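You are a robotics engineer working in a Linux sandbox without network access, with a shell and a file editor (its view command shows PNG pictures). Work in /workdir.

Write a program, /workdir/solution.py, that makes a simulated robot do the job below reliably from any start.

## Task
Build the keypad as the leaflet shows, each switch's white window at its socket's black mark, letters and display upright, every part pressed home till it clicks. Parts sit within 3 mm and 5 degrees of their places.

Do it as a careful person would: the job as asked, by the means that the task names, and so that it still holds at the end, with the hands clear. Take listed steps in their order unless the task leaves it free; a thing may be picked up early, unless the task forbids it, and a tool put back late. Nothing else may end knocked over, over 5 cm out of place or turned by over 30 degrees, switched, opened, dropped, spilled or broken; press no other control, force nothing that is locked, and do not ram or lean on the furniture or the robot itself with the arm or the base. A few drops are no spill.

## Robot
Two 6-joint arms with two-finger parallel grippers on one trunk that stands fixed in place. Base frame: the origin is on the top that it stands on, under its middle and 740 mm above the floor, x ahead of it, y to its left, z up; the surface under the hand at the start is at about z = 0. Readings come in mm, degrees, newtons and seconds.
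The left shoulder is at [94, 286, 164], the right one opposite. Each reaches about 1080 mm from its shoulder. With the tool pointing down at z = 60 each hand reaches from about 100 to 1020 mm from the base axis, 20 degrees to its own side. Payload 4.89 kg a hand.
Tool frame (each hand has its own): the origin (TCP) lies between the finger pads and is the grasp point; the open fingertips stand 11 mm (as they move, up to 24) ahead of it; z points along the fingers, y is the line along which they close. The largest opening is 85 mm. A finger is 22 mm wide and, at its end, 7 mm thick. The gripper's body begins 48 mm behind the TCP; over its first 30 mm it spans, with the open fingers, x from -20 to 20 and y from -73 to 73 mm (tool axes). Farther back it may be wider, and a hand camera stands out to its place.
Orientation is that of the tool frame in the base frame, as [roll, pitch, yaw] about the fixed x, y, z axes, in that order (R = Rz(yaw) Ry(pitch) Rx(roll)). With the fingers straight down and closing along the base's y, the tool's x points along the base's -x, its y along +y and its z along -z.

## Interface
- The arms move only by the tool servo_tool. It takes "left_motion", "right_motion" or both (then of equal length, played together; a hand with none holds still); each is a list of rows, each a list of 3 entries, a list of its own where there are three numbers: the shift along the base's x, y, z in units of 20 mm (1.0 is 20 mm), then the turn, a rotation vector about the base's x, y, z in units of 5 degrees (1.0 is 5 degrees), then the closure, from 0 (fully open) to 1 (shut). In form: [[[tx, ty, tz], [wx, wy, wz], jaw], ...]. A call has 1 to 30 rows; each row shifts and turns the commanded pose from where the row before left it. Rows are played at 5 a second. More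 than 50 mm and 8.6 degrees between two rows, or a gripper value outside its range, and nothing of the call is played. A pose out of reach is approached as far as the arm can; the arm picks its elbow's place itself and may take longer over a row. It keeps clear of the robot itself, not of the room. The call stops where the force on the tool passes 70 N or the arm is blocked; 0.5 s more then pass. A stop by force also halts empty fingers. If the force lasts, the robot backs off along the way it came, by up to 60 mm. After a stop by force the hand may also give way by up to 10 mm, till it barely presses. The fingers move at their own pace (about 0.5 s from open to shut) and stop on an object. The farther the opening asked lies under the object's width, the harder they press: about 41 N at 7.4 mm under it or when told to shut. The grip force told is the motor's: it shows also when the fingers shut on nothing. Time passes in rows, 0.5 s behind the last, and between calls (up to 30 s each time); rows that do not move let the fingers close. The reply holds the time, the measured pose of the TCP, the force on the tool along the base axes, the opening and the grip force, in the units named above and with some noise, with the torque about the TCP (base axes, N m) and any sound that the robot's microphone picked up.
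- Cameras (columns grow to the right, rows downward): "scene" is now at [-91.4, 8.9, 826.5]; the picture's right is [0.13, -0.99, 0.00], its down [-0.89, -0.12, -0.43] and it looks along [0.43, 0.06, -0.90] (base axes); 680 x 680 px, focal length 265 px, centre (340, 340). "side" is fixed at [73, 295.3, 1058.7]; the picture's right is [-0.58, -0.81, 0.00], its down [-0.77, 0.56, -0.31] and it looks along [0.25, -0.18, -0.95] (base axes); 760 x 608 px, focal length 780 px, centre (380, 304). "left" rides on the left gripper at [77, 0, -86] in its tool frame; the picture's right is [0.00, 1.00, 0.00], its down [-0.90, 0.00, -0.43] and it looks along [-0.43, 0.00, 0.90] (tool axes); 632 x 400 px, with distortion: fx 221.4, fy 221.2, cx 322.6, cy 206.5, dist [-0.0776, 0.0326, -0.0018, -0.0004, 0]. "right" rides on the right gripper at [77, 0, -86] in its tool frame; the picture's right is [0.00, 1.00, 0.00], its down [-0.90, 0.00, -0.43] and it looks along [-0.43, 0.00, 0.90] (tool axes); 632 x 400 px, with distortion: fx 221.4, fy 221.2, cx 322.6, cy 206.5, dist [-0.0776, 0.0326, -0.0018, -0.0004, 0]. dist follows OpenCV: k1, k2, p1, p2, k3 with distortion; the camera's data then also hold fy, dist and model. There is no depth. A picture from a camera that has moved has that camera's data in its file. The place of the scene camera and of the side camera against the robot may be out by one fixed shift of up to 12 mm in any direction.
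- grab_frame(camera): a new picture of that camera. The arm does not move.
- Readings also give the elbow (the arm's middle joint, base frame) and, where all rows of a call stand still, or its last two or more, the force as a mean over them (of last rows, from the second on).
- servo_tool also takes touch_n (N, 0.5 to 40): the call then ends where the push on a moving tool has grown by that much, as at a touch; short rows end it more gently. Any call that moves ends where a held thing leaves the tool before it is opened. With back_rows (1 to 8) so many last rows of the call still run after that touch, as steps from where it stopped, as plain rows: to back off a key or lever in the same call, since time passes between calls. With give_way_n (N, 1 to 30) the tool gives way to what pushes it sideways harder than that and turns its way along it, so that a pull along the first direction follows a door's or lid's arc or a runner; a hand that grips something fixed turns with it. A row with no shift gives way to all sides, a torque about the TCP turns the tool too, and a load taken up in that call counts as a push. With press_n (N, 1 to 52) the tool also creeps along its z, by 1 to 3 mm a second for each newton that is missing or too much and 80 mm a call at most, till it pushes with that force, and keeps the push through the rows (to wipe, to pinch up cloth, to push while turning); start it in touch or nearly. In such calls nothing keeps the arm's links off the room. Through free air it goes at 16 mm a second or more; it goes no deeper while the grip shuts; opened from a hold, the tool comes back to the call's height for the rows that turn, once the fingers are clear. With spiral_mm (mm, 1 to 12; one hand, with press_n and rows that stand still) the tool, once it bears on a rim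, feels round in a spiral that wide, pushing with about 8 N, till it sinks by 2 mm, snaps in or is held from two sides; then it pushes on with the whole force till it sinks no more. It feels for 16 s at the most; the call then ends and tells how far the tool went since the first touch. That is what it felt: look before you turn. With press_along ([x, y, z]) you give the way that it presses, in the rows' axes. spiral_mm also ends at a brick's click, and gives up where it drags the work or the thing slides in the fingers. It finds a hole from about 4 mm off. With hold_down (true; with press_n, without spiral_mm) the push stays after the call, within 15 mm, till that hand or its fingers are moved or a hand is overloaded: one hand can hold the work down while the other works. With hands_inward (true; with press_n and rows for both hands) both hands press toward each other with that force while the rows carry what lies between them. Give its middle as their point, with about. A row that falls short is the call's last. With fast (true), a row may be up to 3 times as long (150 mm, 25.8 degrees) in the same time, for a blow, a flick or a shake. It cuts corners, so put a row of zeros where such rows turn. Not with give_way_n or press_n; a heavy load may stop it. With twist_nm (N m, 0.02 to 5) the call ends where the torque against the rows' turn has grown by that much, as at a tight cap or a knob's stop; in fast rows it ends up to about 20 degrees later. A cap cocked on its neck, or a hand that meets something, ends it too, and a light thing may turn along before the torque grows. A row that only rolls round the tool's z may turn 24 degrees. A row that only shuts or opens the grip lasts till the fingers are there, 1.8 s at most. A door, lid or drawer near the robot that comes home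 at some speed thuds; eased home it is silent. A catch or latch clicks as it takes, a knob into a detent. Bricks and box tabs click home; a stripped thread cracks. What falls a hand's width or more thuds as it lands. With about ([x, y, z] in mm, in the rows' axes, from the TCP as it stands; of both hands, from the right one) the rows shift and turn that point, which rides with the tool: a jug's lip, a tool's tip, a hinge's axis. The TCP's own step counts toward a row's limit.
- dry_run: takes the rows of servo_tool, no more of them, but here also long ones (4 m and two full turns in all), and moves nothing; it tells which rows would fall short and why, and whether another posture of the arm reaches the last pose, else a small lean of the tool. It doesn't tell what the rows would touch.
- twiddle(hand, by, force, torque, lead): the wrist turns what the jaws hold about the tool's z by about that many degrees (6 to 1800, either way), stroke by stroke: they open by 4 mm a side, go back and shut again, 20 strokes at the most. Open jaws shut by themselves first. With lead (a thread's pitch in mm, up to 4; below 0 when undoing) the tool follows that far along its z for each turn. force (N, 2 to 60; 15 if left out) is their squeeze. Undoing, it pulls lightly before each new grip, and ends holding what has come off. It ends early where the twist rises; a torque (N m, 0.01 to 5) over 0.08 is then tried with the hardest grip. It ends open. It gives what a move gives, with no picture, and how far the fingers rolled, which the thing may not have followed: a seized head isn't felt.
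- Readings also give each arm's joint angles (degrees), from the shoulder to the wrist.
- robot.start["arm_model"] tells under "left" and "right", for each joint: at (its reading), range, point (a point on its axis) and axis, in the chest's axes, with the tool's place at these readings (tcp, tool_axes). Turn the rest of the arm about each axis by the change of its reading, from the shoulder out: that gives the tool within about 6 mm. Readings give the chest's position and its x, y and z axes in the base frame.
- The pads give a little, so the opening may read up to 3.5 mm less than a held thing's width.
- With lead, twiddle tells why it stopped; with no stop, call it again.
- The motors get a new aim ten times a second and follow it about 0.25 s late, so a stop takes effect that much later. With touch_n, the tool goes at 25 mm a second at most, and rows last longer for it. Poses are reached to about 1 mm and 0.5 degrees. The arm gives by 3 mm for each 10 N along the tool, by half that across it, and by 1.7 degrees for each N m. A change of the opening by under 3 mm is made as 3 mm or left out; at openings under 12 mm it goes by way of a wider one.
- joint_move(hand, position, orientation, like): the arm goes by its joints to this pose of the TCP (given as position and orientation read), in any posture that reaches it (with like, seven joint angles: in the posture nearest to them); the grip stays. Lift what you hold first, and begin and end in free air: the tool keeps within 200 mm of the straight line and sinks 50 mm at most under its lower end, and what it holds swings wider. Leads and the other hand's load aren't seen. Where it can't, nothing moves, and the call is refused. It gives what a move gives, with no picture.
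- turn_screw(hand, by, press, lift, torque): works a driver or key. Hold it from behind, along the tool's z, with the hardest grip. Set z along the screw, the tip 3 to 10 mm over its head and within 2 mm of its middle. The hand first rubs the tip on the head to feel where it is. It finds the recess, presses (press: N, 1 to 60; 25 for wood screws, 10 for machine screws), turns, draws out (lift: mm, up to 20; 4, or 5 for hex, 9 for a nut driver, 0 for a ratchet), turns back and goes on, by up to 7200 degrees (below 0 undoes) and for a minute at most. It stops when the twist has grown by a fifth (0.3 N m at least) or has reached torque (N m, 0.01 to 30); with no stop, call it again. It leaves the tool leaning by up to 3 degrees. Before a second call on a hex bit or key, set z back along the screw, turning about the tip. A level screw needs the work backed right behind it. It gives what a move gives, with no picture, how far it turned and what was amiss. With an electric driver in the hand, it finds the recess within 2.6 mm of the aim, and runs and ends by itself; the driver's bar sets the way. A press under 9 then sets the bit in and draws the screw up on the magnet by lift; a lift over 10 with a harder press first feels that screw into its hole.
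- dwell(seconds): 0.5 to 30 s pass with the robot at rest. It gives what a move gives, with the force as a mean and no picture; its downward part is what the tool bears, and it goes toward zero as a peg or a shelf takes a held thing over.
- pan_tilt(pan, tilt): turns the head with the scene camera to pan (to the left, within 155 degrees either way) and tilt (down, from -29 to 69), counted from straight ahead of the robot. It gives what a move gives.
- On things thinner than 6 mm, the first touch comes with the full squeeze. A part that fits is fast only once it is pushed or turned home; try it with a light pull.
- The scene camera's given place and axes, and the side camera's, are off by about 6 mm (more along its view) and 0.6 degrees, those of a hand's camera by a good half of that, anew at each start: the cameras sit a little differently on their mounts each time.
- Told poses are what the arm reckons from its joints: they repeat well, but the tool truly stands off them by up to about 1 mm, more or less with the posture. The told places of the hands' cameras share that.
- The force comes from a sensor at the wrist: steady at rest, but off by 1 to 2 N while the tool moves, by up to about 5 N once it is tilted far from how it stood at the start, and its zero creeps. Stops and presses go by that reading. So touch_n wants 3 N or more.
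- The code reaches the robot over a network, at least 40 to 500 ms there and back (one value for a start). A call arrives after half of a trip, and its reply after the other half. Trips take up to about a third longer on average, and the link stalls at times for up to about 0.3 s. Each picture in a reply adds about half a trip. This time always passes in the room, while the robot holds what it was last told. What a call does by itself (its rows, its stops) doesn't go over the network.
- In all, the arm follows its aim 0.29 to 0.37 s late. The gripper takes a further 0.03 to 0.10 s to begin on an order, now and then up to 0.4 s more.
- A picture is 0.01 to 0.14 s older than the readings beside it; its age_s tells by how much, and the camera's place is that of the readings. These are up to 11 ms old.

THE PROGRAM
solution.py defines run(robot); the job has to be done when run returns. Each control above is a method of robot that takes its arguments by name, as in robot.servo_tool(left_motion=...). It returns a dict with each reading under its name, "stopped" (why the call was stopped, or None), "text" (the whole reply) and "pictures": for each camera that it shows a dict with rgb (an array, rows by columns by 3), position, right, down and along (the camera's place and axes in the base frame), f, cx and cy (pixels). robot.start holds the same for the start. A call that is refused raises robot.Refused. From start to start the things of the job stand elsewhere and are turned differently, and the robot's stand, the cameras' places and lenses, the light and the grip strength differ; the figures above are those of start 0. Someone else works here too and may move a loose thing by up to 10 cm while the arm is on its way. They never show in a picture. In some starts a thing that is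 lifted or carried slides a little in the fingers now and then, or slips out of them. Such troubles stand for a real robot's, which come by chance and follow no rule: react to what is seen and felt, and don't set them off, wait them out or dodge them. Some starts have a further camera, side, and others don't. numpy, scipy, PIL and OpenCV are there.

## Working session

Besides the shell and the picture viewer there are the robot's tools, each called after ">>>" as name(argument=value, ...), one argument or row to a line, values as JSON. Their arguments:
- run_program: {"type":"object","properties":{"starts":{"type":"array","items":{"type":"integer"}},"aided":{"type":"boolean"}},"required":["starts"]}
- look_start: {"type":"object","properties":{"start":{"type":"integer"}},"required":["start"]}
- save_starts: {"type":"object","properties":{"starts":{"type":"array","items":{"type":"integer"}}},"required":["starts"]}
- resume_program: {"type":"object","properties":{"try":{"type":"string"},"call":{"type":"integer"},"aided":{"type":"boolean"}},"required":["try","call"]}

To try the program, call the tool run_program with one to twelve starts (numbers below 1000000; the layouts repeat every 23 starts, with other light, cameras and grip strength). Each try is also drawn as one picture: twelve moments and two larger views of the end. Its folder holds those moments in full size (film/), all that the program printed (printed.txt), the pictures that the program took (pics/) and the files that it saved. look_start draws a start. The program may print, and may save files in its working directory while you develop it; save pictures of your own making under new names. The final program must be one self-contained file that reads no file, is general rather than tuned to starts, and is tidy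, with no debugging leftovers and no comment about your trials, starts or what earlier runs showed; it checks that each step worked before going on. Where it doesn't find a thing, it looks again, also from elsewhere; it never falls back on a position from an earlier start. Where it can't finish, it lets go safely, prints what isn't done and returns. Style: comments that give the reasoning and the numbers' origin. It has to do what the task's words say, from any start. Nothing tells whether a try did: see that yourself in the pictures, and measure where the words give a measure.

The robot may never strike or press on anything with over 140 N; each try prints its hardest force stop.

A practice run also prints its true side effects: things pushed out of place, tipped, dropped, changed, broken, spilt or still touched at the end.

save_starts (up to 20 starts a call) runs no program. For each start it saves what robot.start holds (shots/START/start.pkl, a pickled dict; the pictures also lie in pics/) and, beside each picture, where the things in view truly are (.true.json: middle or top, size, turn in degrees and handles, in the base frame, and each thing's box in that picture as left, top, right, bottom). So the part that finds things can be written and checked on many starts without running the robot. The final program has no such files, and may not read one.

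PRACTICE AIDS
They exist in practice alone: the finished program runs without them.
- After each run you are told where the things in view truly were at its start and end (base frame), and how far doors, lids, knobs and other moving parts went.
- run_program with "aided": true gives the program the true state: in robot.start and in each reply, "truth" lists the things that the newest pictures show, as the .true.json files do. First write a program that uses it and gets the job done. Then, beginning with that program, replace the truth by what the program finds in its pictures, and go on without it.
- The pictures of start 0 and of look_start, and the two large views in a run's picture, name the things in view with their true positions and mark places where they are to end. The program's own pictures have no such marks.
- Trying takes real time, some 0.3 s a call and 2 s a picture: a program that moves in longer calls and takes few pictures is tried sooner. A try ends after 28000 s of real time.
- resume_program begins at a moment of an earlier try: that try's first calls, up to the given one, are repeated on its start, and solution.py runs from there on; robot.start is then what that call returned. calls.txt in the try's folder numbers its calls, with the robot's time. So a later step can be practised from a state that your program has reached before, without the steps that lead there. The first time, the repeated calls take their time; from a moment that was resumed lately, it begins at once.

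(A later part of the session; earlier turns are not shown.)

View /workdir/tmp/side0.png

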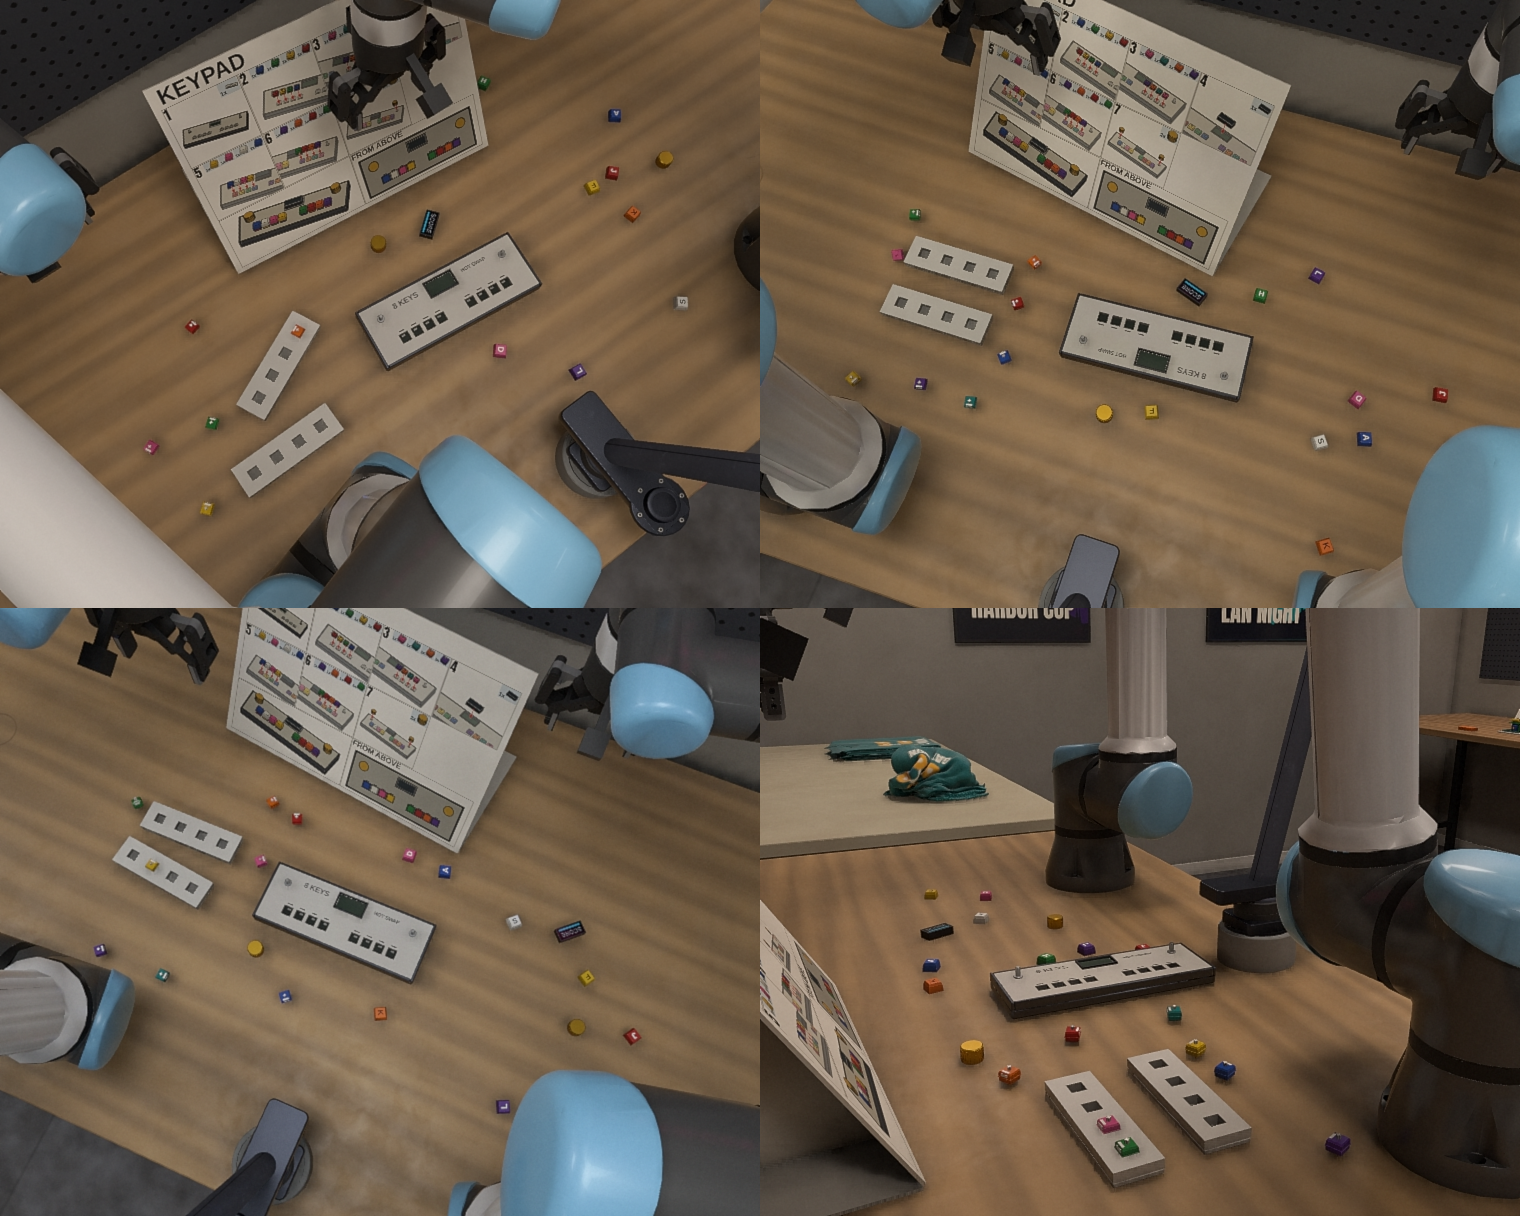

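View /workdir/tmp/side1.png

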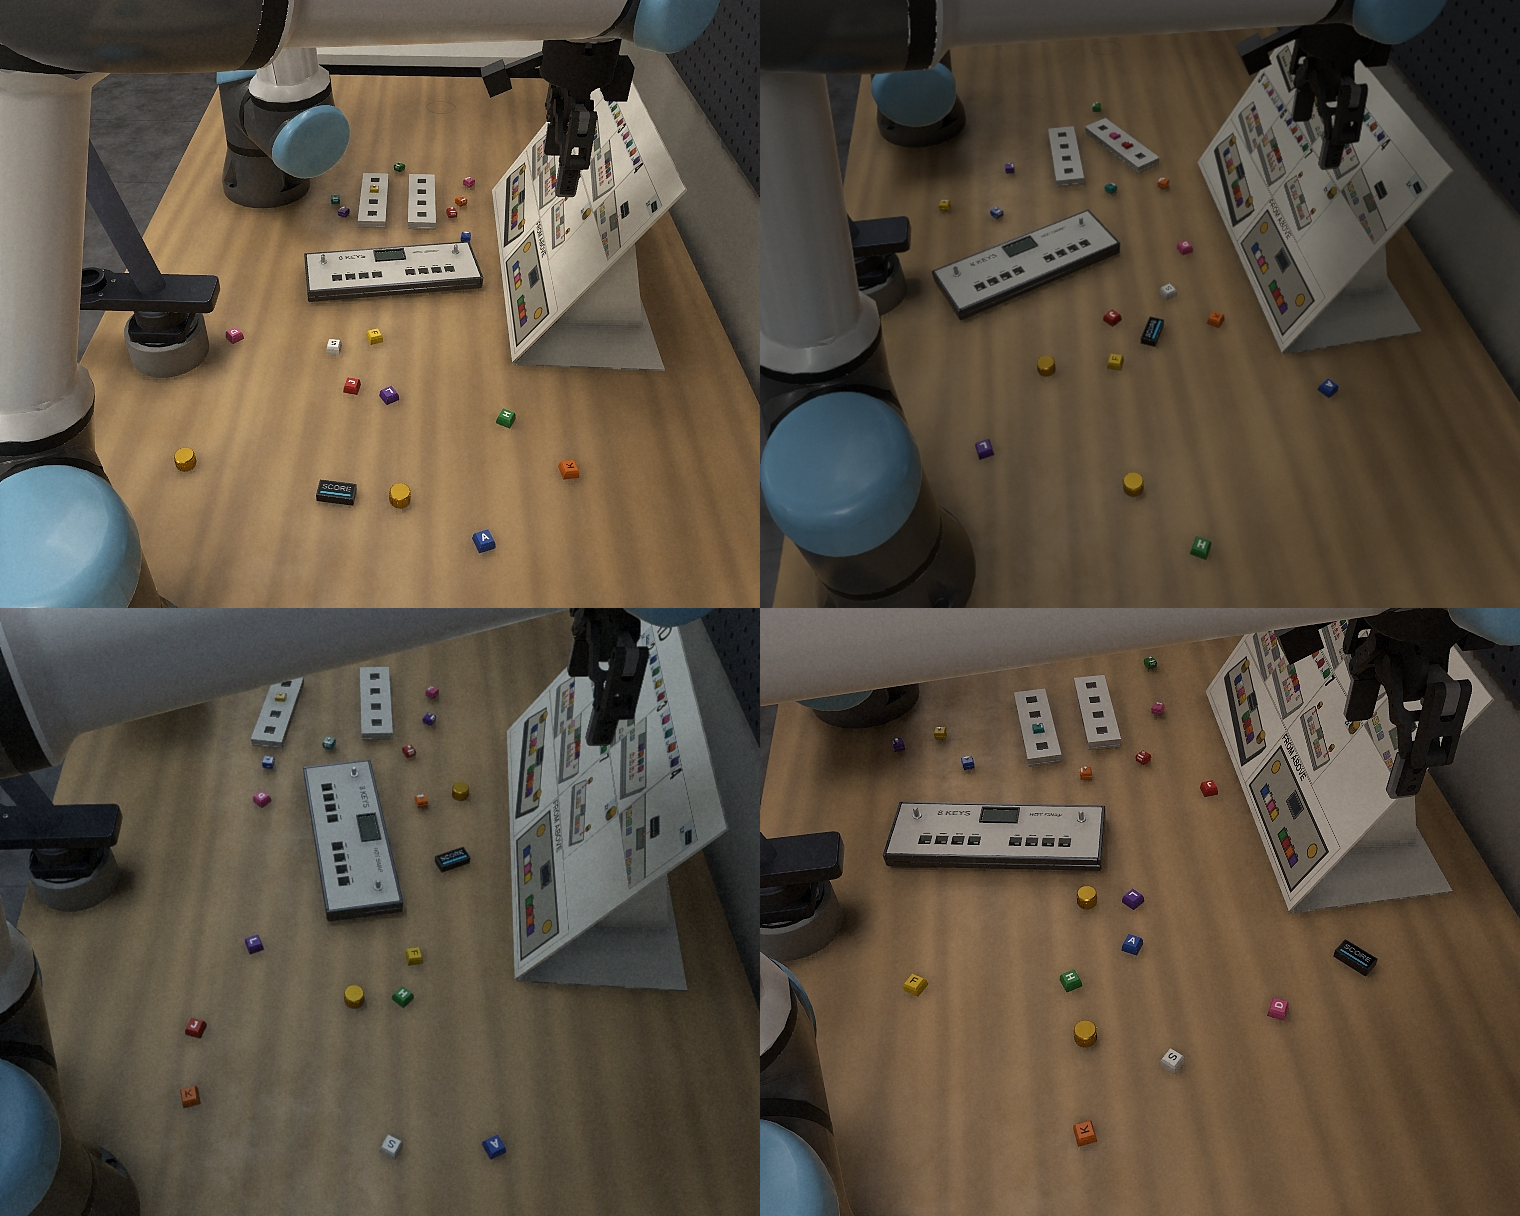

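```bash
cd /workdir; python3 -c "
import pickle, json, glob
for i in range(23):
    s=pickle.load(open(f'shots/{i}/start.pkl','rb'))
    th={}
    for f in glob.glob(f'shots/{i}/pics/*.true.json'):
        for t in json.load(open(f))['things']:
            th[(t['name'],tuple(t['centre']))]=t
    print(i, list(s['pictures']), s['left_position'], s['right_position'], s['head pan, tilt'], s['chest position'])
    names=sorted(set(k[0] for k in th))
    for n in names:
        print('    ',n, ' '.join('(%d,%d,%d|%d%s)'%(*t['centre'],t['yaw'],'' if t['tilt']==0 else ' T%d'%t['tilt']) for k,t in th.items() if k[0]==n), set(tuple(t['size']) for k,t in th.items() if k[0]==n))
"
```

```text
0 ['scene', 'right', 'left', 'side'] [504.7, 393.2, 342.9] [475.0, -6.4, 256.3] [7.4, 64.4] [0.0, -0.0, 164.0]
     key switch (468,333,9|-165) (247,447,9|-139) (337,383,9|-139) (374,218,15|-64) (357,465,9|24) {(16.0, 16.0, 18.0)}
     keypad case (287,22,18|-97) {(250.0, 92.0, 35.0)}
     score display (398,-28,6|128) {(40.0, 20.0, 12.0)}
     tall keycap (376,-368,6|51) (93,-243,6|-40) (189,7,6|138) (304,-260,6|76) (539,-240,6|-153) (304,-300,6|132) (236,-279,6|11) (103,-61,6|-8) {(18.0, 18.0, 12.0)}
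     volume knob (416,50,8|14) {(22.0, 22.0, 16.0)}
1 ['scene', 'right', 'left', 'side'] [553.9, 278.6, 270.8] [590.7, -257.8, 258.1] [4.7, 59.5] [0.1, -0.1, 164.0]
     key switch (348,219,9|39) (178,390,9|155) (433,413,9|-160) (268,207,9|-49) (199,300,9|103) (415,219,9|149) (196,227,9|102) (366,410,8|-66 T144) {(16.0, 16.0, 18.0)}
     keypad case (345,14,18|93) {(250.0, 92.0, 35.0)}
     score display (440,-9,6|70) {(40.0, 20.0, 12.0)}
     tall keycap (309,-285,6|-165) (287,-229,6|-147) (359,-264,6|67) (258,-6,6|111) (466,-103,6|91) (400,-370,6|6) {(18.0, 18.0, 12.0)}
2 ['scene', 'right', 'left', 'side'] [462.5, 317.4, 320.1] [584.6, -165.6, 289.8] [2.1, 63.5] [-0.1, 0.1, 163.9]
     key switch (461,183,9|-66) (306,346,15|-97) (390,420,8|139 T32) (206,82,9|131) (163,355,9|-137) (472,229,9|-126) (166,255,9|179) (377,203,9|-135) {(16.0, 16.0, 18.0)}
     keypad case (338,50,18|-90) {(250.0, 92.0, 35.0)}
     score display (455,-256,6|133) {(40.0, 20.0, 12.0)}
     tall keycap (471,-55,6|16) (437,-177,6|-47) (474,4,6|4) (399,-299,6|147) (345,-385,6|146) (237,-50,6|-152) {(18.0, 18.0, 12.0)}
3 ['scene', 'right', 'left', 'side'] [618.8, 333.6, 290.0] [526.2, -194.2, 319.3] [1.5, 64.4] [-0.1, 0.1, 164.0]
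     key switch (295,117,9|62) (196,197,9|-153) (331,330,15|-89) (193,247,9|118) (171,387,9|-156) (378,170,9|-59) (179,117,9|-110) (332,295,15|-89) {(16.0, 16.0, 18.0)}
     keypad case (213,3,18|179) {(250.0, 92.0, 35.0)}
     score display (353,-256,6|-158) {(40.0, 20.0, 12.0)}
     tall keycap (386,-138,6|-118) (283,-288,6|-35) (248,-391,6|160) (324,-435,6|-25) (251,-96,6|27) (125,-74,6|3) {(18.0, 18.0, 12.0)}
4 ['scene', 'right', 'left', 'side'] [501.5, 565.4, 260.8] [471.8, 47.6, 258.4] [12.0, 67.5] [0.1, -0.1, 164.3]
     key switch (377,333,9|-167) (248,388,15|-90) (289,478,9|142) (396,264,9|-6) (201,328,9|63) (393,369,9|-142) (184,365,9|-173) (409,431,9|48) {(16.0, 16.0, 18.0)}
     keypad case (284,169,18|10) {(250.0, 92.0, 35.0)}
     score display (236,-216,6|-6) {(40.0, 20.0, 12.0)}
     tall keycap (390,-267,6|21) (213,12,6|175) (79,28,6|132) (265,34,6|-68) (427,-102,6|63) (242,-58,6|79) {(18.0, 18.0, 12.0)}
5 ['scene', 'right', 'left', 'side'] [605.5, 364.6, 248.1] [545.9, -130.0, 279.3] [-3.8, 58.9] [0.0, 0.0, 164.0]
     key switch (402,270,15|-62) (101,167,9|-14) (368,408,9|80) (179,136,9|-144) (204,248,9|-90) (443,167,9|54) (359,168,9|-53) (386,301,15|-62) {(16.0, 16.0, 18.0)}
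     keypad case (219,14,18|23) {(250.0, 92.0, 35.0)}
     score display (369,-140,6|63) {(40.0, 20.0, 12.0)}
     tall keycap (564,-266,6|-147) (404,-71,6|113) (446,14,6|-164) (314,-182,6|70) (364,-441,6|149) (321,-106,6|-142) {(18.0, 18.0, 12.0)}
6 ['scene', 'right', 'left', 'side'] [521.0, 354.0, 297.3] [553.5, -92.4, 338.8] [8.1, 64.5] [-0.0, -0.1, 164.0]
     key switch (422,211,9|-155) (239,325,15|-101) (352,462,9|-118) (226,195,9|-101) (454,279,9|-123) (433,114,9|14) (310,231,9|156) (463,338,9|48) {(16.0, 16.0, 18.0)}
     keypad case (338,53,18|-82) {(250.0, 92.0, 35.0)}
     score display (466,13,6|22) {(40.0, 20.0, 12.0)}
     tall keycap (476,-359,6|-157) (375,-355,6|150) (221,129,6|134) (410,-130,6|-82) (394,-184,6|-45) (168,-216,6|-17) {(18.0, 18.0, 12.0)}
7 ['scene', 'right', 'left', 'side'] [611.8, 282.7, 299.7] [531.6, -179.5, 315.3] [8.1, 66.9] [-0.1, 0.0, 163.9]
     key switch (423,208,9|127) (164,305,9|-10) (473,422,9|-162) (198,236,9|8) (108,289,9|103) (345,190,9|84) (294,283,15|-88) (462,309,9|-32) {(16.0, 16.0, 18.0)}
     keypad case (227,90,18|-11) {(250.0, 92.0, 35.0)}
     score display (586,-152,6|-52) {(40.0, 20.0, 12.0)}
     tall keycap (357,-93,6|-33) (371,-240,6|-135) (488,-200,6|60) (129,-107,6|-36) (287,-129,6|107) (496,138,6|-174) {(18.0, 18.0, 12.0)}
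8 ['scene', 'right', 'left', 'side'] [579.3, 508.0, 330.6] [549.3, -112.8, 345.8] [-6.0, 56.3] [0.2, 0.1, 164.0]
     key switch (248,171,9|-109) (302,409,9|-53) (386,383,9|-136) (240,214,9|-67) (224,375,9|178) (199,61,9|-23) (349,270,9|174) (439,292,15|-118) {(16.0, 16.0, 18.0)}
     keypad case (327,15,18|-87) {(250.0, 92.0, 35.0)}
     score display (467,-365,6|30) {(40.0, 20.0, 12.0)}
     tall keycap (232,-173,6|-84) (402,-141,6|121) (469,30,6|34) (434,-32,6|-126) (163,-243,6|-136) (392,-428,6|-132) {(18.0, 18.0, 12.0)}
9 ['scene', 'right', 'left', 'side'] [485.1, 552.1, 262.3] [471.4, 53.7, 296.7] [5.5, 58.2] [0.1, -0.2, 163.9]
     key switch (502,288,9|-124) (206,335,15|-77) (440,392,9|136) (222,267,15|-77) (275,454,9|91) (388,252,9|132) (154,336,8|163 T77) (435,480,9|-38) {(16.0, 16.0, 18.0)}
     keypad case (297,94,18|-58) {(250.0, 92.0, 35.0)}
     score display (566,-244,6|-43) {(40.0, 20.0, 12.0)}
     tall keycap (368,-311,6|66) (448,14,6|-122) (163,-219,6|130) (252,-83,6|161) (404,-121,6|-130) (216,-236,6|-86) {(18.0, 18.0, 12.0)}
10 ['scene', 'right', 'left', 'side'] [539.2, 153.8, 344.1] [489.3, -274.6, 316.6] [-0.1, 68.8] [0.0, 0.1, 164.1]
     key switch (311,125,9|-13) (228,280,15|-107) (358,348,8|-154 T32) (334,34,9|-59) (239,314,15|-107) (495,212,9|115) (218,247,15|-107) (392,286,9|17) {(16.0, 16.0, 18.0)}
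     keypad case (141,21,18|93) {(250.0, 92.0, 35.0)}
     score display (511,-366,6|114) {(40.0, 20.0, 12.0)}
     tall keycap (387,-196,6|-56) (336,-237,6|161) (531,-298,6|15) (447,33,6|39) (370,-139,6|-85) (424,-128,6|-139) {(18.0, 18.0, 12.0)}
11 ['scene', 'right', 'left', 'side'] [580.7, 173.3, 304.5] [515.0, -222.2, 296.7] [-4.2, 59.7] [0.0, 0.2, 163.9]
     key switch (496,30,9|64) (228,347,9|1) (515,244,9|-126) (169,105,15|-114) (328,355,9|17) (388,180,9|-49) (183,137,15|-114) (327,209,15|-84) {(16.0, 16.0, 18.0)}
     keypad case (273,-14,18|-167) {(250.0, 92.0, 35.0)}
     score display (365,-341,6|-40) {(40.0, 20.0, 12.0)}
     tall keycap (419,-391,6|-118) (309,-128,6|134) (441,-210,6|-88) (150,-364,6|42) (374,-240,6|-159) (424,-323,6|94) {(18.0, 18.0, 12.0)}
12 ['scene', 'right', 'left', 'side'] [546.3, 126.5, 286.1] [556.4, -374.1, 271.0] [-8.3, 68.9] [0.1, -0.1, 164.1]
     key switch (309,75,9|77) (101,264,9|-156) (358,342,9|25) (137,113,9|47) (57,200,9|40) (328,186,9|-22) (214,98,9|-52) (278,238,15|-90) {(16.0, 16.0, 18.0)}
     keypad case (218,-100,18|101) {(250.0, 92.0, 35.0)}
     score display (359,-293,6|-71) {(40.0, 20.0, 12.0)}
     tall keycap (343,-136,6|-6) (33,-269,6|-150) (76,-274,6|101) (123,-242,6|-112) (184,-492,6|48) (169,-260,6|19) {(18.0, 18.0, 12.0)}
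13 ['scene', 'right', 'left', 'side'] [548.9, 491.7, 336.3] [550.1, -110.7, 242.3] [5.2, 68.0] [-0.1, -0.0, 164.0]
     key switch (442,324,15|-98) (368,256,9|83) (440,451,8|-172 T101) (235,355,9|-167) (261,500,9|124) (238,160,9|130) (179,159,9|137) (250,260,9|31) {(16.0, 16.0, 18.0)}
     keypad case (362,49,18|-96) {(250.0, 92.0, 35.0)}
     score display (447,-120,6|-113) {(40.0, 20.0, 12.0)}
     tall keycap (441,-198,6|-11) (344,-146,6|15) (189,8,6|-18) (222,-202,6|-160) (167,-64,6|2) (405,-382,6|44) {(18.0, 18.0, 12.0)}
14 ['scene', 'right', 'left', 'side'] [452.0, 432.4, 333.5] [474.0, 25.6, 300.0] [7.6, 62.8] [-0.1, 0.0, 164.1]
     key switch (560,325,8|81 T32) (299,482,9|94) (267,349,9|4) (188,196,9|-164) (292,412,9|72) (476,273,15|-99) (349,260,15|-120) (344,384,9|10) {(16.0, 16.0, 18.0)}
     keypad case (334,105,18|-177) {(250.0, 92.0, 35.0)}
     score display (317,19,6|-20) {(40.0, 20.0, 12.0)}
     tall keycap (501,-160,6|167) (452,-305,6|-153) (176,149,6|134) (269,-120,6|-3) (127,-138,6|-120) (232,-71,6|-143) {(18.0, 18.0, 12.0)}
15 ['scene', 'right', 'left', 'side'] [602.2, 351.1, 267.1] [536.3, -165.9, 322.5] [-6.0, 65.6] [0.0, 0.1, 163.9]
     key switch (466,143,9|-91) (233,266,15|-81) (330,307,9|99) (404,106,9|-12) (296,346,9|122) (326,202,9|-119) (238,232,15|-81) (450,285,9|-47) {(16.0, 16.0, 18.0)}
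     keypad case (331,7,18|-89) {(250.0, 92.0, 35.0)}
     score display (506,-317,6|-48) {(40.0, 20.0, 12.0)}
     tall keycap (469,-117,6|99) (409,-398,6|178) (427,-98,6|-69) (270,-265,6|96) (415,-31,6|62) (232,-75,6|42) {(18.0, 18.0, 12.0)}
16 ['scene', 'right', 'left', 'side'] [434.5, 505.1, 336.3] [474.4, -20.4, 351.4] [7.4, 70.9] [-0.0, -0.0, 163.8]
     key switch (323,331,15|-64) (179,219,9|115) (253,380,8|-18 T32) (14,169,9|155) (291,504,9|140) (240,202,9|49) (122,241,9|90) (266,243,9|-131) {(16.0, 16.0, 18.0)}
     keypad case (189,114,18|177) {(250.0, 92.0, 35.0)}
     score display (264,-226,6|159) {(40.0, 20.0, 12.0)}
     tall keycap (265,-131,6|-19) (173,-42,6|24) (144,-118,6|20) (166,-263,6|-89) (383,-42,6|-161) (256,-347,6|25) {(18.0, 18.0, 12.0)}
17 ['scene', 'right', 'left', 'side'] [553.7, 322.8, 256.0] [555.0, -81.8, 308.2] [-8.9, 62.8] [-0.1, -0.0, 164.2]
     key switch (381,252,15|-77) (205,326,8|71 T32) (427,374,9|-17) (35,96,9|-178) (133,241,9|154) (389,218,15|-77) (98,195,9|-47) (208,140,9|16) {(16.0, 16.0, 18.0)}
     keypad case (307,43,18|-97) {(250.0, 92.0, 35.0)}
     score display (355,-325,6|121) {(40.0, 20.0, 12.0)}
     tall keycap (401,-113,6|56) (437,-188,6|150) (176,18,6|158) (325,-141,6|155) (232,-156,6|99) (126,-293,6|123) {(18.0, 18.0, 12.0)}
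18 ['scene', 'right', 'left', 'side'] [532.4, 393.4, 333.0] [546.9, -122.7, 296.7] [12.9, 56.6] [-0.0, 0.1, 164.0]
     key switch (370,349,15|-90) (125,297,9|-10) (370,419,15|-90) (192,291,9|91) (259,502,9|164) (504,312,9|54) (313,252,9|-131) (296,524,9|80) {(16.0, 16.0, 18.0)}
     keypad case (217,100,18|84) {(250.0, 92.0, 35.0)}
     score display (346,-141,6|40) {(40.0, 20.0, 12.0)}
     tall keycap (140,-60,6|-62) (366,9,6|-31) (399,-206,6|-87) (326,-54,6|51) (494,-96,6|133) (353,63,6|139) {(18.0, 18.0, 12.0)}
19 ['scene', 'right', 'left', 'side'] [473.3, -37.0, 263.3] [523.6, -486.0, 321.7] [-14.2, 61.3] [0.0, 0.1, 164.0]
     key switch (510,40,9|138) (330,186,9|81) (485,143,9|151) (269,23,9|-155) (233,146,9|-48) (406,-4,9|40) (186,20,9|-162) (378,188,15|-90) {(16.0, 16.0, 18.0)}
     keypad case (248,-68,18|180) {(250.0, 92.0, 35.0)}
     score display (341,-210,6|143) {(40.0, 20.0, 12.0)}
     tall keycap (341,-263,6|-33) (533,-467,6|145) (337,-392,6|-163) (116,-144,6|154) (271,-322,6|-42) (201,-266,6|94) {(18.0, 18.0, 12.0)}
20 ['scene', 'right', 'left', 'side'] [508.8, 236.6, 308.4] [698.4, -309.9, 242.9] [10.0, 63.6] [0.1, -0.0, 163.9]
     key switch (395,200,9|-165) (298,338,15|-90) (343,335,9|-48) (219,121,9|124) (182,338,9|-51) (378,268,15|-90) (212,245,9|154) (430,224,9|79) {(16.0, 16.0, 18.0)}
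     keypad case (338,50,18|-90) {(250.0, 92.0, 35.0)}
     score display (399,-220,6|32) {(40.0, 20.0, 12.0)}
     tall keycap (240,20,6|22) (536,-188,6|77) (116,-272,6|154) (131,-101,6|-39) (442,-37,6|133) (456,29,6|91) {(18.0, 18.0, 12.0)}
21 ['scene', 'right', 'left', 'side'] [662.1, 60.7, 251.6] [559.1, -431.5, 251.7] [-18.5, 59.3] [-0.1, 0.0, 164.0]
     key switch (384,91,15|-88) (170,44,15|-59) (434,131,9|113) (320,72,9|-155) (280,112,9|170) (385,56,15|-88) (158,161,9|134) (369,261,9|-178) {(16.0, 16.0, 18.0)}
     keypad case (281,-117,18|2) {(250.0, 92.0, 35.0)}
     score display (445,-492,6|-112) {(40.0, 20.0, 12.0)}
     tall keycap (229,-595,6|151) (271,-320,6|-163) (441,-420,6|-139) (353,-362,6|177) (369,-251,6|-74) (389,-25,6|78) {(18.0, 18.0, 12.0)}
22 ['scene', 'right', 'left', 'side'] [496.0, 261.3, 279.6] [504.6, -245.5, 347.3] [0.9, 66.6] [-0.1, 0.1, 163.8]
     key switch (257,84,9|-131) (226,255,9|2) (354,218,9|-163) (298,167,15|-90) (433,139,15|-78) (219,118,9|-63) (193,232,9|27) {(16.0, 16.0, 18.0)}
     keypad case (354,-30,18|-90) {(250.0, 92.0, 35.0)}
     score display (252,-173,6|95) {(40.0, 20.0, 12.0)}
     tall keycap (483,-212,6|-36) (481,-68,6|-54) (356,-400,6|-178) (433,-462,6|-64) (173,-196,6|32) (334,-186,6|165) {(18.0, 18.0, 12.0)}
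     volume knob (367,-444,8|-56) {(22.0, 22.0, 16.0)}
```

```bash
cd /workdir; cat > solution.py <<'EOF'
import numpy as np, pickle
from scipy.spatial.transform import Rotation as Rot

def Rm(rpy): return Rot.from_euler('xyz', rpy, degrees=True).as_matrix()
def down(yaw): return Rot.from_euler('z', yaw, degrees=True).as_matrix() @ np.diag([-1.,1,-1])
class A:
    def __init__(s, robot):
        s.r=robot; s.last=robot.start
    def move(s, hand, p, R, jaw=0., step=45, **kw):
        p0=np.array(s.last[hand+'_position']); R0=Rm(s.last[hand+'_orientation'])
        d=np.array(p)-p0; w=Rot.from_matrix(R@R0.T).as_rotvec(degrees=True)
        n=int(max(1,np.ceil(np.linalg.norm(d)/step),np.ceil(np.linalg.norm(w)/8)))
        rows=[[list(d/n/20),list(w/n/5),jaw] for i in range(n)]
        while rows:
            s.last=s.r.servo_tool(**{hand+'_motion':rows[:30]},**kw); rows=rows[30:]
        print(s.last['text']); print(list(s.last.get('pictures',{})))
        return s.last
def run(robot):
    a=A(robot)
    out=[]
    def pic(c):
        r=robot.grab_frame(camera=c); out.append(r); return r
    # leaflet
    a.move('right',[420,-6,330],down(0))
    for pitch,p in [(-20,[420,0,250]),(-25,[420,0,170]),(-25,[420,-80,130]),(-25,[420,80,130]),(-25,[460,80,190]),(-25,[460,-80,190])]:
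        a.move('right',p,Rot.from_euler('y',pitch,degrees=True).as_matrix()@down(0))
        r=pic('right')
    print(r['text'], r.keys())
    a.move('right',[330,20,200],down(0)); pic('right')
    a.move('right',[330,20,100],down(0)); pic('right')
    a.move('right',[300,60,60],down(0)); pic('right')
    a.move('right',[300,-260,100],down(0)); pic('right')
    a.move('right',[320,-280,45],down(0)); pic('right')
    a.move('right',[320,-280,200],down(0))
    a.move('left',[380,400,200],down(0)); pic('left')
    a.move('left',[360,400,100],down(0)); pic('left')
    a.move('left',[345,383,45],down(0)); pic('left')
    a.move('left',[345,383,200],down(0))
    pickle.dump(out,open('out.pkl','wb'))
EOF
```

```text
(no output)
```

>>> run_program(
  starts=[0],
  aided=true,
)

```text
start 0: the program ran to its end; ended at 35 s after 31 calls; force stops 0; side effects: none; picture: runs/003_start0/film.png
truly, at the start (base frame, mm): keypad case middle [287.0, 22.0, 18.0], turned -97.0 degrees; key switch middle [468.0, 333.0, 9.0], turned -165.0 degrees; key switch middle [247.0, 447.0, 9.0], turned -139.0 degrees; key switch middle [337.0, 383.0, 9.0], turned -139.0 degrees; key switch middle [374.0, 218.0, 15.0], turned -64.0 degrees; key switch middle [357.0, 465.0, 9.0], turned 24.0 degrees; score display middle [398.0, -28.0, 6.0], turned 128.0 degrees; tall keycap middle [376.0, -368.0, 6.0], turned 51.0 degrees; tall keycap middle [93.0, -243.0, 6.0], turned -40.0 degrees; tall keycap middle [189.0, 7.0, 6.0], turned 138.0 degrees; tall keycap middle [304.0, -260.0, 6.0], turned 76.0 degrees; tall keycap middle [539.0, -240.0, 6.0], turned -153.0 degrees; tall keycap middle [304.0, -300.0, 6.0], turned 132.0 degrees; tall keycap middle [236.0,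 -279.0, 6.0], turned 11.0 degrees; tall keycap middle [103.0, -61.0, 6.0], turned -8.0 degrees; volume knob middle [416.0, 50.0, 8.0], turned 14.0 degrees
truly, at the end (base frame, mm): keypad case middle [287.0, 22.0, 18.0], turned -97.0 degrees; key switch middle [468.0, 333.0, 9.0], turned -165.0 degrees; key switch middle [247.0, 447.0, 9.0], turned -139.0 degrees; key switch middle [337.0, 383.0, 9.0], turned -139.0 degrees; key switch middle [374.0, 218.0, 15.0], turned -64.0 degrees; key switch middle [357.0, 465.0, 9.0], turned 24.0 degrees; score display middle [398.0, -28.0, 6.0], turned 128.0 degrees; tall keycap middle [376.0, -368.0, 6.0], turned 51.0 degrees; tall keycap middle [93.0, -243.0, 6.0], turned -40.0 degrees; tall keycap middle [189.0, 7.0, 6.0], turned 138.0 degrees; tall keycap middle [304.0, -260.0, 6.0], turned 76.0 degrees; tall keycap middle [539.0, -240.0, 6.0], turned -153.0 degrees; tall keycap middle [304.0, -300.0, 6.0], turned 132.0 degrees; tall keycap middle [236.0, -279.0, 6.0], turned 11.0 degrees; tall keycap middle [103.0, -61.0, 6.0], turned -8.0 degrees; volume knob middle [416.0, 50.0, 8.0], turned 14.0 degrees
[0.0, -0.0, 164.0]
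chest axes: [[1.0, 0.0001, 0.0], [-0.0001, 1.0, 0.0], [0.0, 0.0, 1.0]]
head pan, tilt: [7.4, 64.4]
[]
time_s: 30.9
left_position: [359.8, 399.1, 100.4]
left_orientation: [-179.9, -0.1, -179.7]
left_ft_force: [0.5, 0.0, 0.1]
left_wrist_torque: [0.01, 0.07, 0.02]
left_grip_width: 85.3
left_grip_force: 0.0
left_joint angles: [-22.6, -21.8, 0.0, 145.3, 123.4, 90.0, -22.3]
left_elbow: [-82.9, 353.0, 559.0]
right_position: [320.4, -280.3, 200.3]
right_orientation: [179.9, 0.0, 180.0]
right_ft_force: [0.2, 0.0, -0.5]
right_wrist_torque: [0.01, 0.01, -0.01]
right_grip_width: 85.3
right_grip_force: 0.0
right_joint angles: [1.2, -31.0, 0.0, 133.7, 102.6, 89.9, 1.2]
right_elbow: [-159.1, -418.1, 528.1]
left joints allow a turn about the tool's z of: [150.0, -190.0]
chest position: [0.0, -0.0, 164.0]
chest axes: [[1.0, 0.0, 0.0], [0.0, 1.0, 0.0], [0.0, 0.0, 1.0]]
head pan, tilt: [7.4, 64.4]
[]
time_s: 32.9
left_position: [344.7, 383.1, 45.0]
left_orientation: [180.0, -0.1, 179.8]
left_ft_force: [0.5, 0.5, 0.6]
left_wrist_torque: [-0.06, 0.06, 0.02]
left_grip_width: 85.3
left_grip_force: 0.1
left_joint angles: [-20.4, -15.4, 0.0, 152.4, 136.9, 90.0, -20.6]
left_elbow: [-43.9, 374.1, 573.9]
right_position: [320.4, -280.3, 200.3]
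right_orientation: [179.9, 0.0, 180.0]
right_ft_force: [0.2, -0.2, -0.4]
right_wrist_torque: [0.02, 0.02, -0.01]
right_grip_width: 85.3
right_grip_force: 0.1
right_joint angles: [1.2, -31.0, 0.0, 133.7, 102.6, 89.9, 1.2]
right_elbow: [-159.1, -418.1, 528.1]
left joints allow a turn about the tool's z of: [150.0, -190.0]
chest position: [0.0, -0.0, 164.0]
chest axes: [[1.0, 0.0, 0.0], [0.0, 1.0, 0.0], [0.0, 0.0, 1.0]]
head pan, tilt: [7.4, 64.4]
[]
time_s: 35.1
left_position: [345.2, 383.3, 199.6]
left_orientation: [179.9, 0.1, -179.7]
left_ft_force: [0.5, -0.3, -0.7]
left_wrist_torque: [0.02, 0.07, 0.0]
left_grip_width: 85.3
left_grip_force: 0.1
left_joint angles: [-20.3, -32.7, 0.0, 134.5, 101.9, 90.1, -20.0]
left_elbow: [-153.0, 334.0, 522.0]
right_position: [320.4, -280.3, 200.3]
right_orientation: [179.9, -0.1, 180.0]
right_ft_force: [0.1, -0.1, -0.6]
right_wrist_torque: [0.01, 0.0, -0.01]
right_grip_width: 85.3
right_grip_force: 0.1
right_joint angles: [1.2, -31.0, 0.0, 133.7, 102.6, 89.9, 1.2]
right_elbow: [-159.1, -418.1, 528.1]
left joints allow a turn about the tool's z of: [150.0, -190.0]
chest position: [0.0, -0.0, 164.0]
chest axes: [[1.0, 0.0, 0.0], [0.0, 1.0, 0.0], [0.0, 0.0, 1.0]]
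head pan, tilt: [7.4, 64.4]
[]
```

```bash
cd /workdir; ls -R runs/003_start0 | head -80; cat runs/003_start0/calls.txt | cut -c1-200 | head -8; python3 -c "
import cv2,glob,numpy as np
fs=sorted(glob.glob('runs/003_start0/pics/*_right.png'))
print(fs)
ims=[cv2.rotate(cv2.imread(f),cv2.ROTATE_180) for f in fs]
cv2.imwrite('tmp/a.png',np.vstack([np.hstack(ims[1:3]),np.hstack(ims[3:5]),np.hstack(ims[5:7])]))
"
```

```text
runs/003_start0:
calls.txt
film
film.png
out.pkl
pics
printed.txt
solution.py

runs/003_start0/film:
00_0s.png
01_5s.png
02_5s.png
03_11s.png
04_18s.png
05_18s.png
06_23s.png
07_23s.png
08_29s.png
09_35s.png
10_35s.png
11_35s.png

runs/003_start0/pics:
000_left.json
000_left.png
000_right.json
000_right.png
000_scene.json
000_scene.png
000_side.json
000_side.png
003_right.json
003_right.png
006_right.json
006_right.png
008_right.json
008_right.png
010_right.json
010_right.png
013_right.json
013_right.png
015_right.json
015_right.png
017_right.json
017_right.png
020_right.json
020_right.png
022_right.json
022_right.png
024_right.json
024_right.png
027_right.json
027_right.png
031_left.json
031_left.png
033_left.json
033_left.png
035_left.json
035_left.png
1 1.6 s servo_tool
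2 3.2 s servo_tool
3 3.5 s grab_frame
4 5.1 s servo_tool
5 5.4 s grab_frame
6 6.9 s servo_tool
7 7.2 s grab_frame
8 9.2 s servo_tool
['runs/003_start0/pics/000_right.png', 'runs/003_start0/pics/003_right.png', 'runs/003_start0/pics/006_right.png', 'runs/003_start0/pics/008_right.png', 'runs/003_start0/pics/010_right.png', 'runs/003_start0/pics/013_right.png', 'runs/003_start0/pics/015_right.png', 'runs/003_start0/pics/017_right.png', 'runs/003_start0/pics/020_right.png', 'runs/003_start0/pics/022_right.png', 'runs/003_start0/pics/024_right.png', 'runs/003_start0/pics/027_right.png']
```

View /workdir/tmp/a.png

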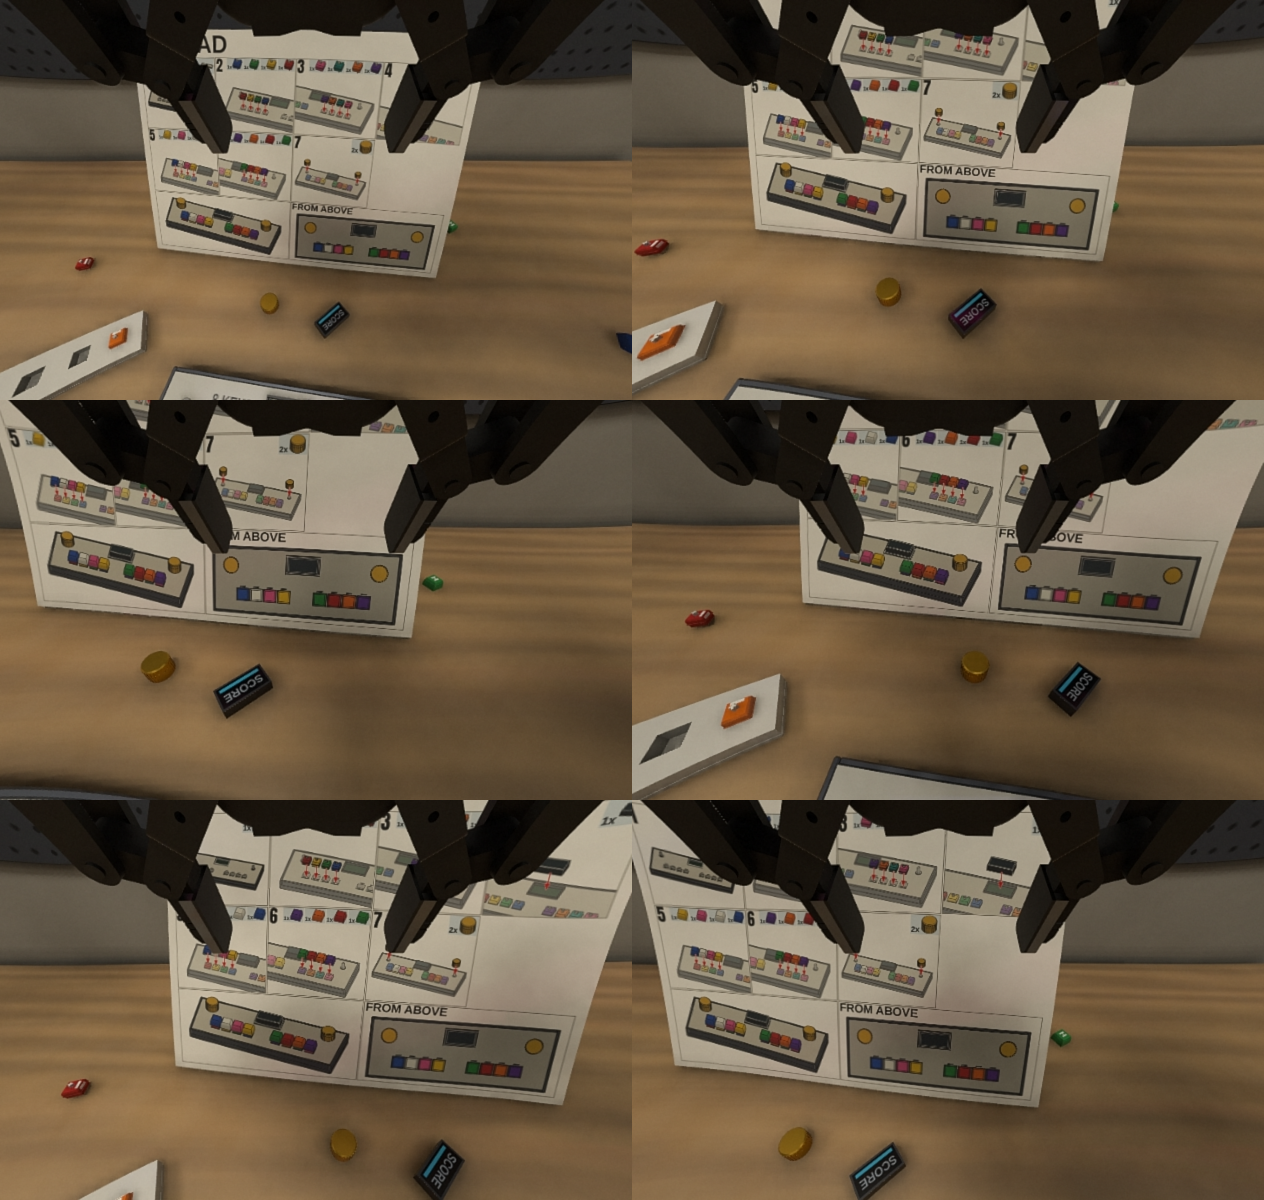

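```bash
cd /workdir; python3 -c "
import cv2,glob,numpy as np
fs=sorted(glob.glob('runs/003_start0/pics/*_right.png'))[8:]+sorted(glob.glob('runs/003_start0/pics/*_left.png'))[2:]
ims=[cv2.rotate(cv2.imread(f),cv2.ROTATE_180) for f in fs]
cv2.imwrite('tmp/a.png',np.vstack([np.hstack(ims[0:2]),np.hstack(ims[2:4]),np.hstack(ims[4:6])]))
"
```

```text
(no output)
```

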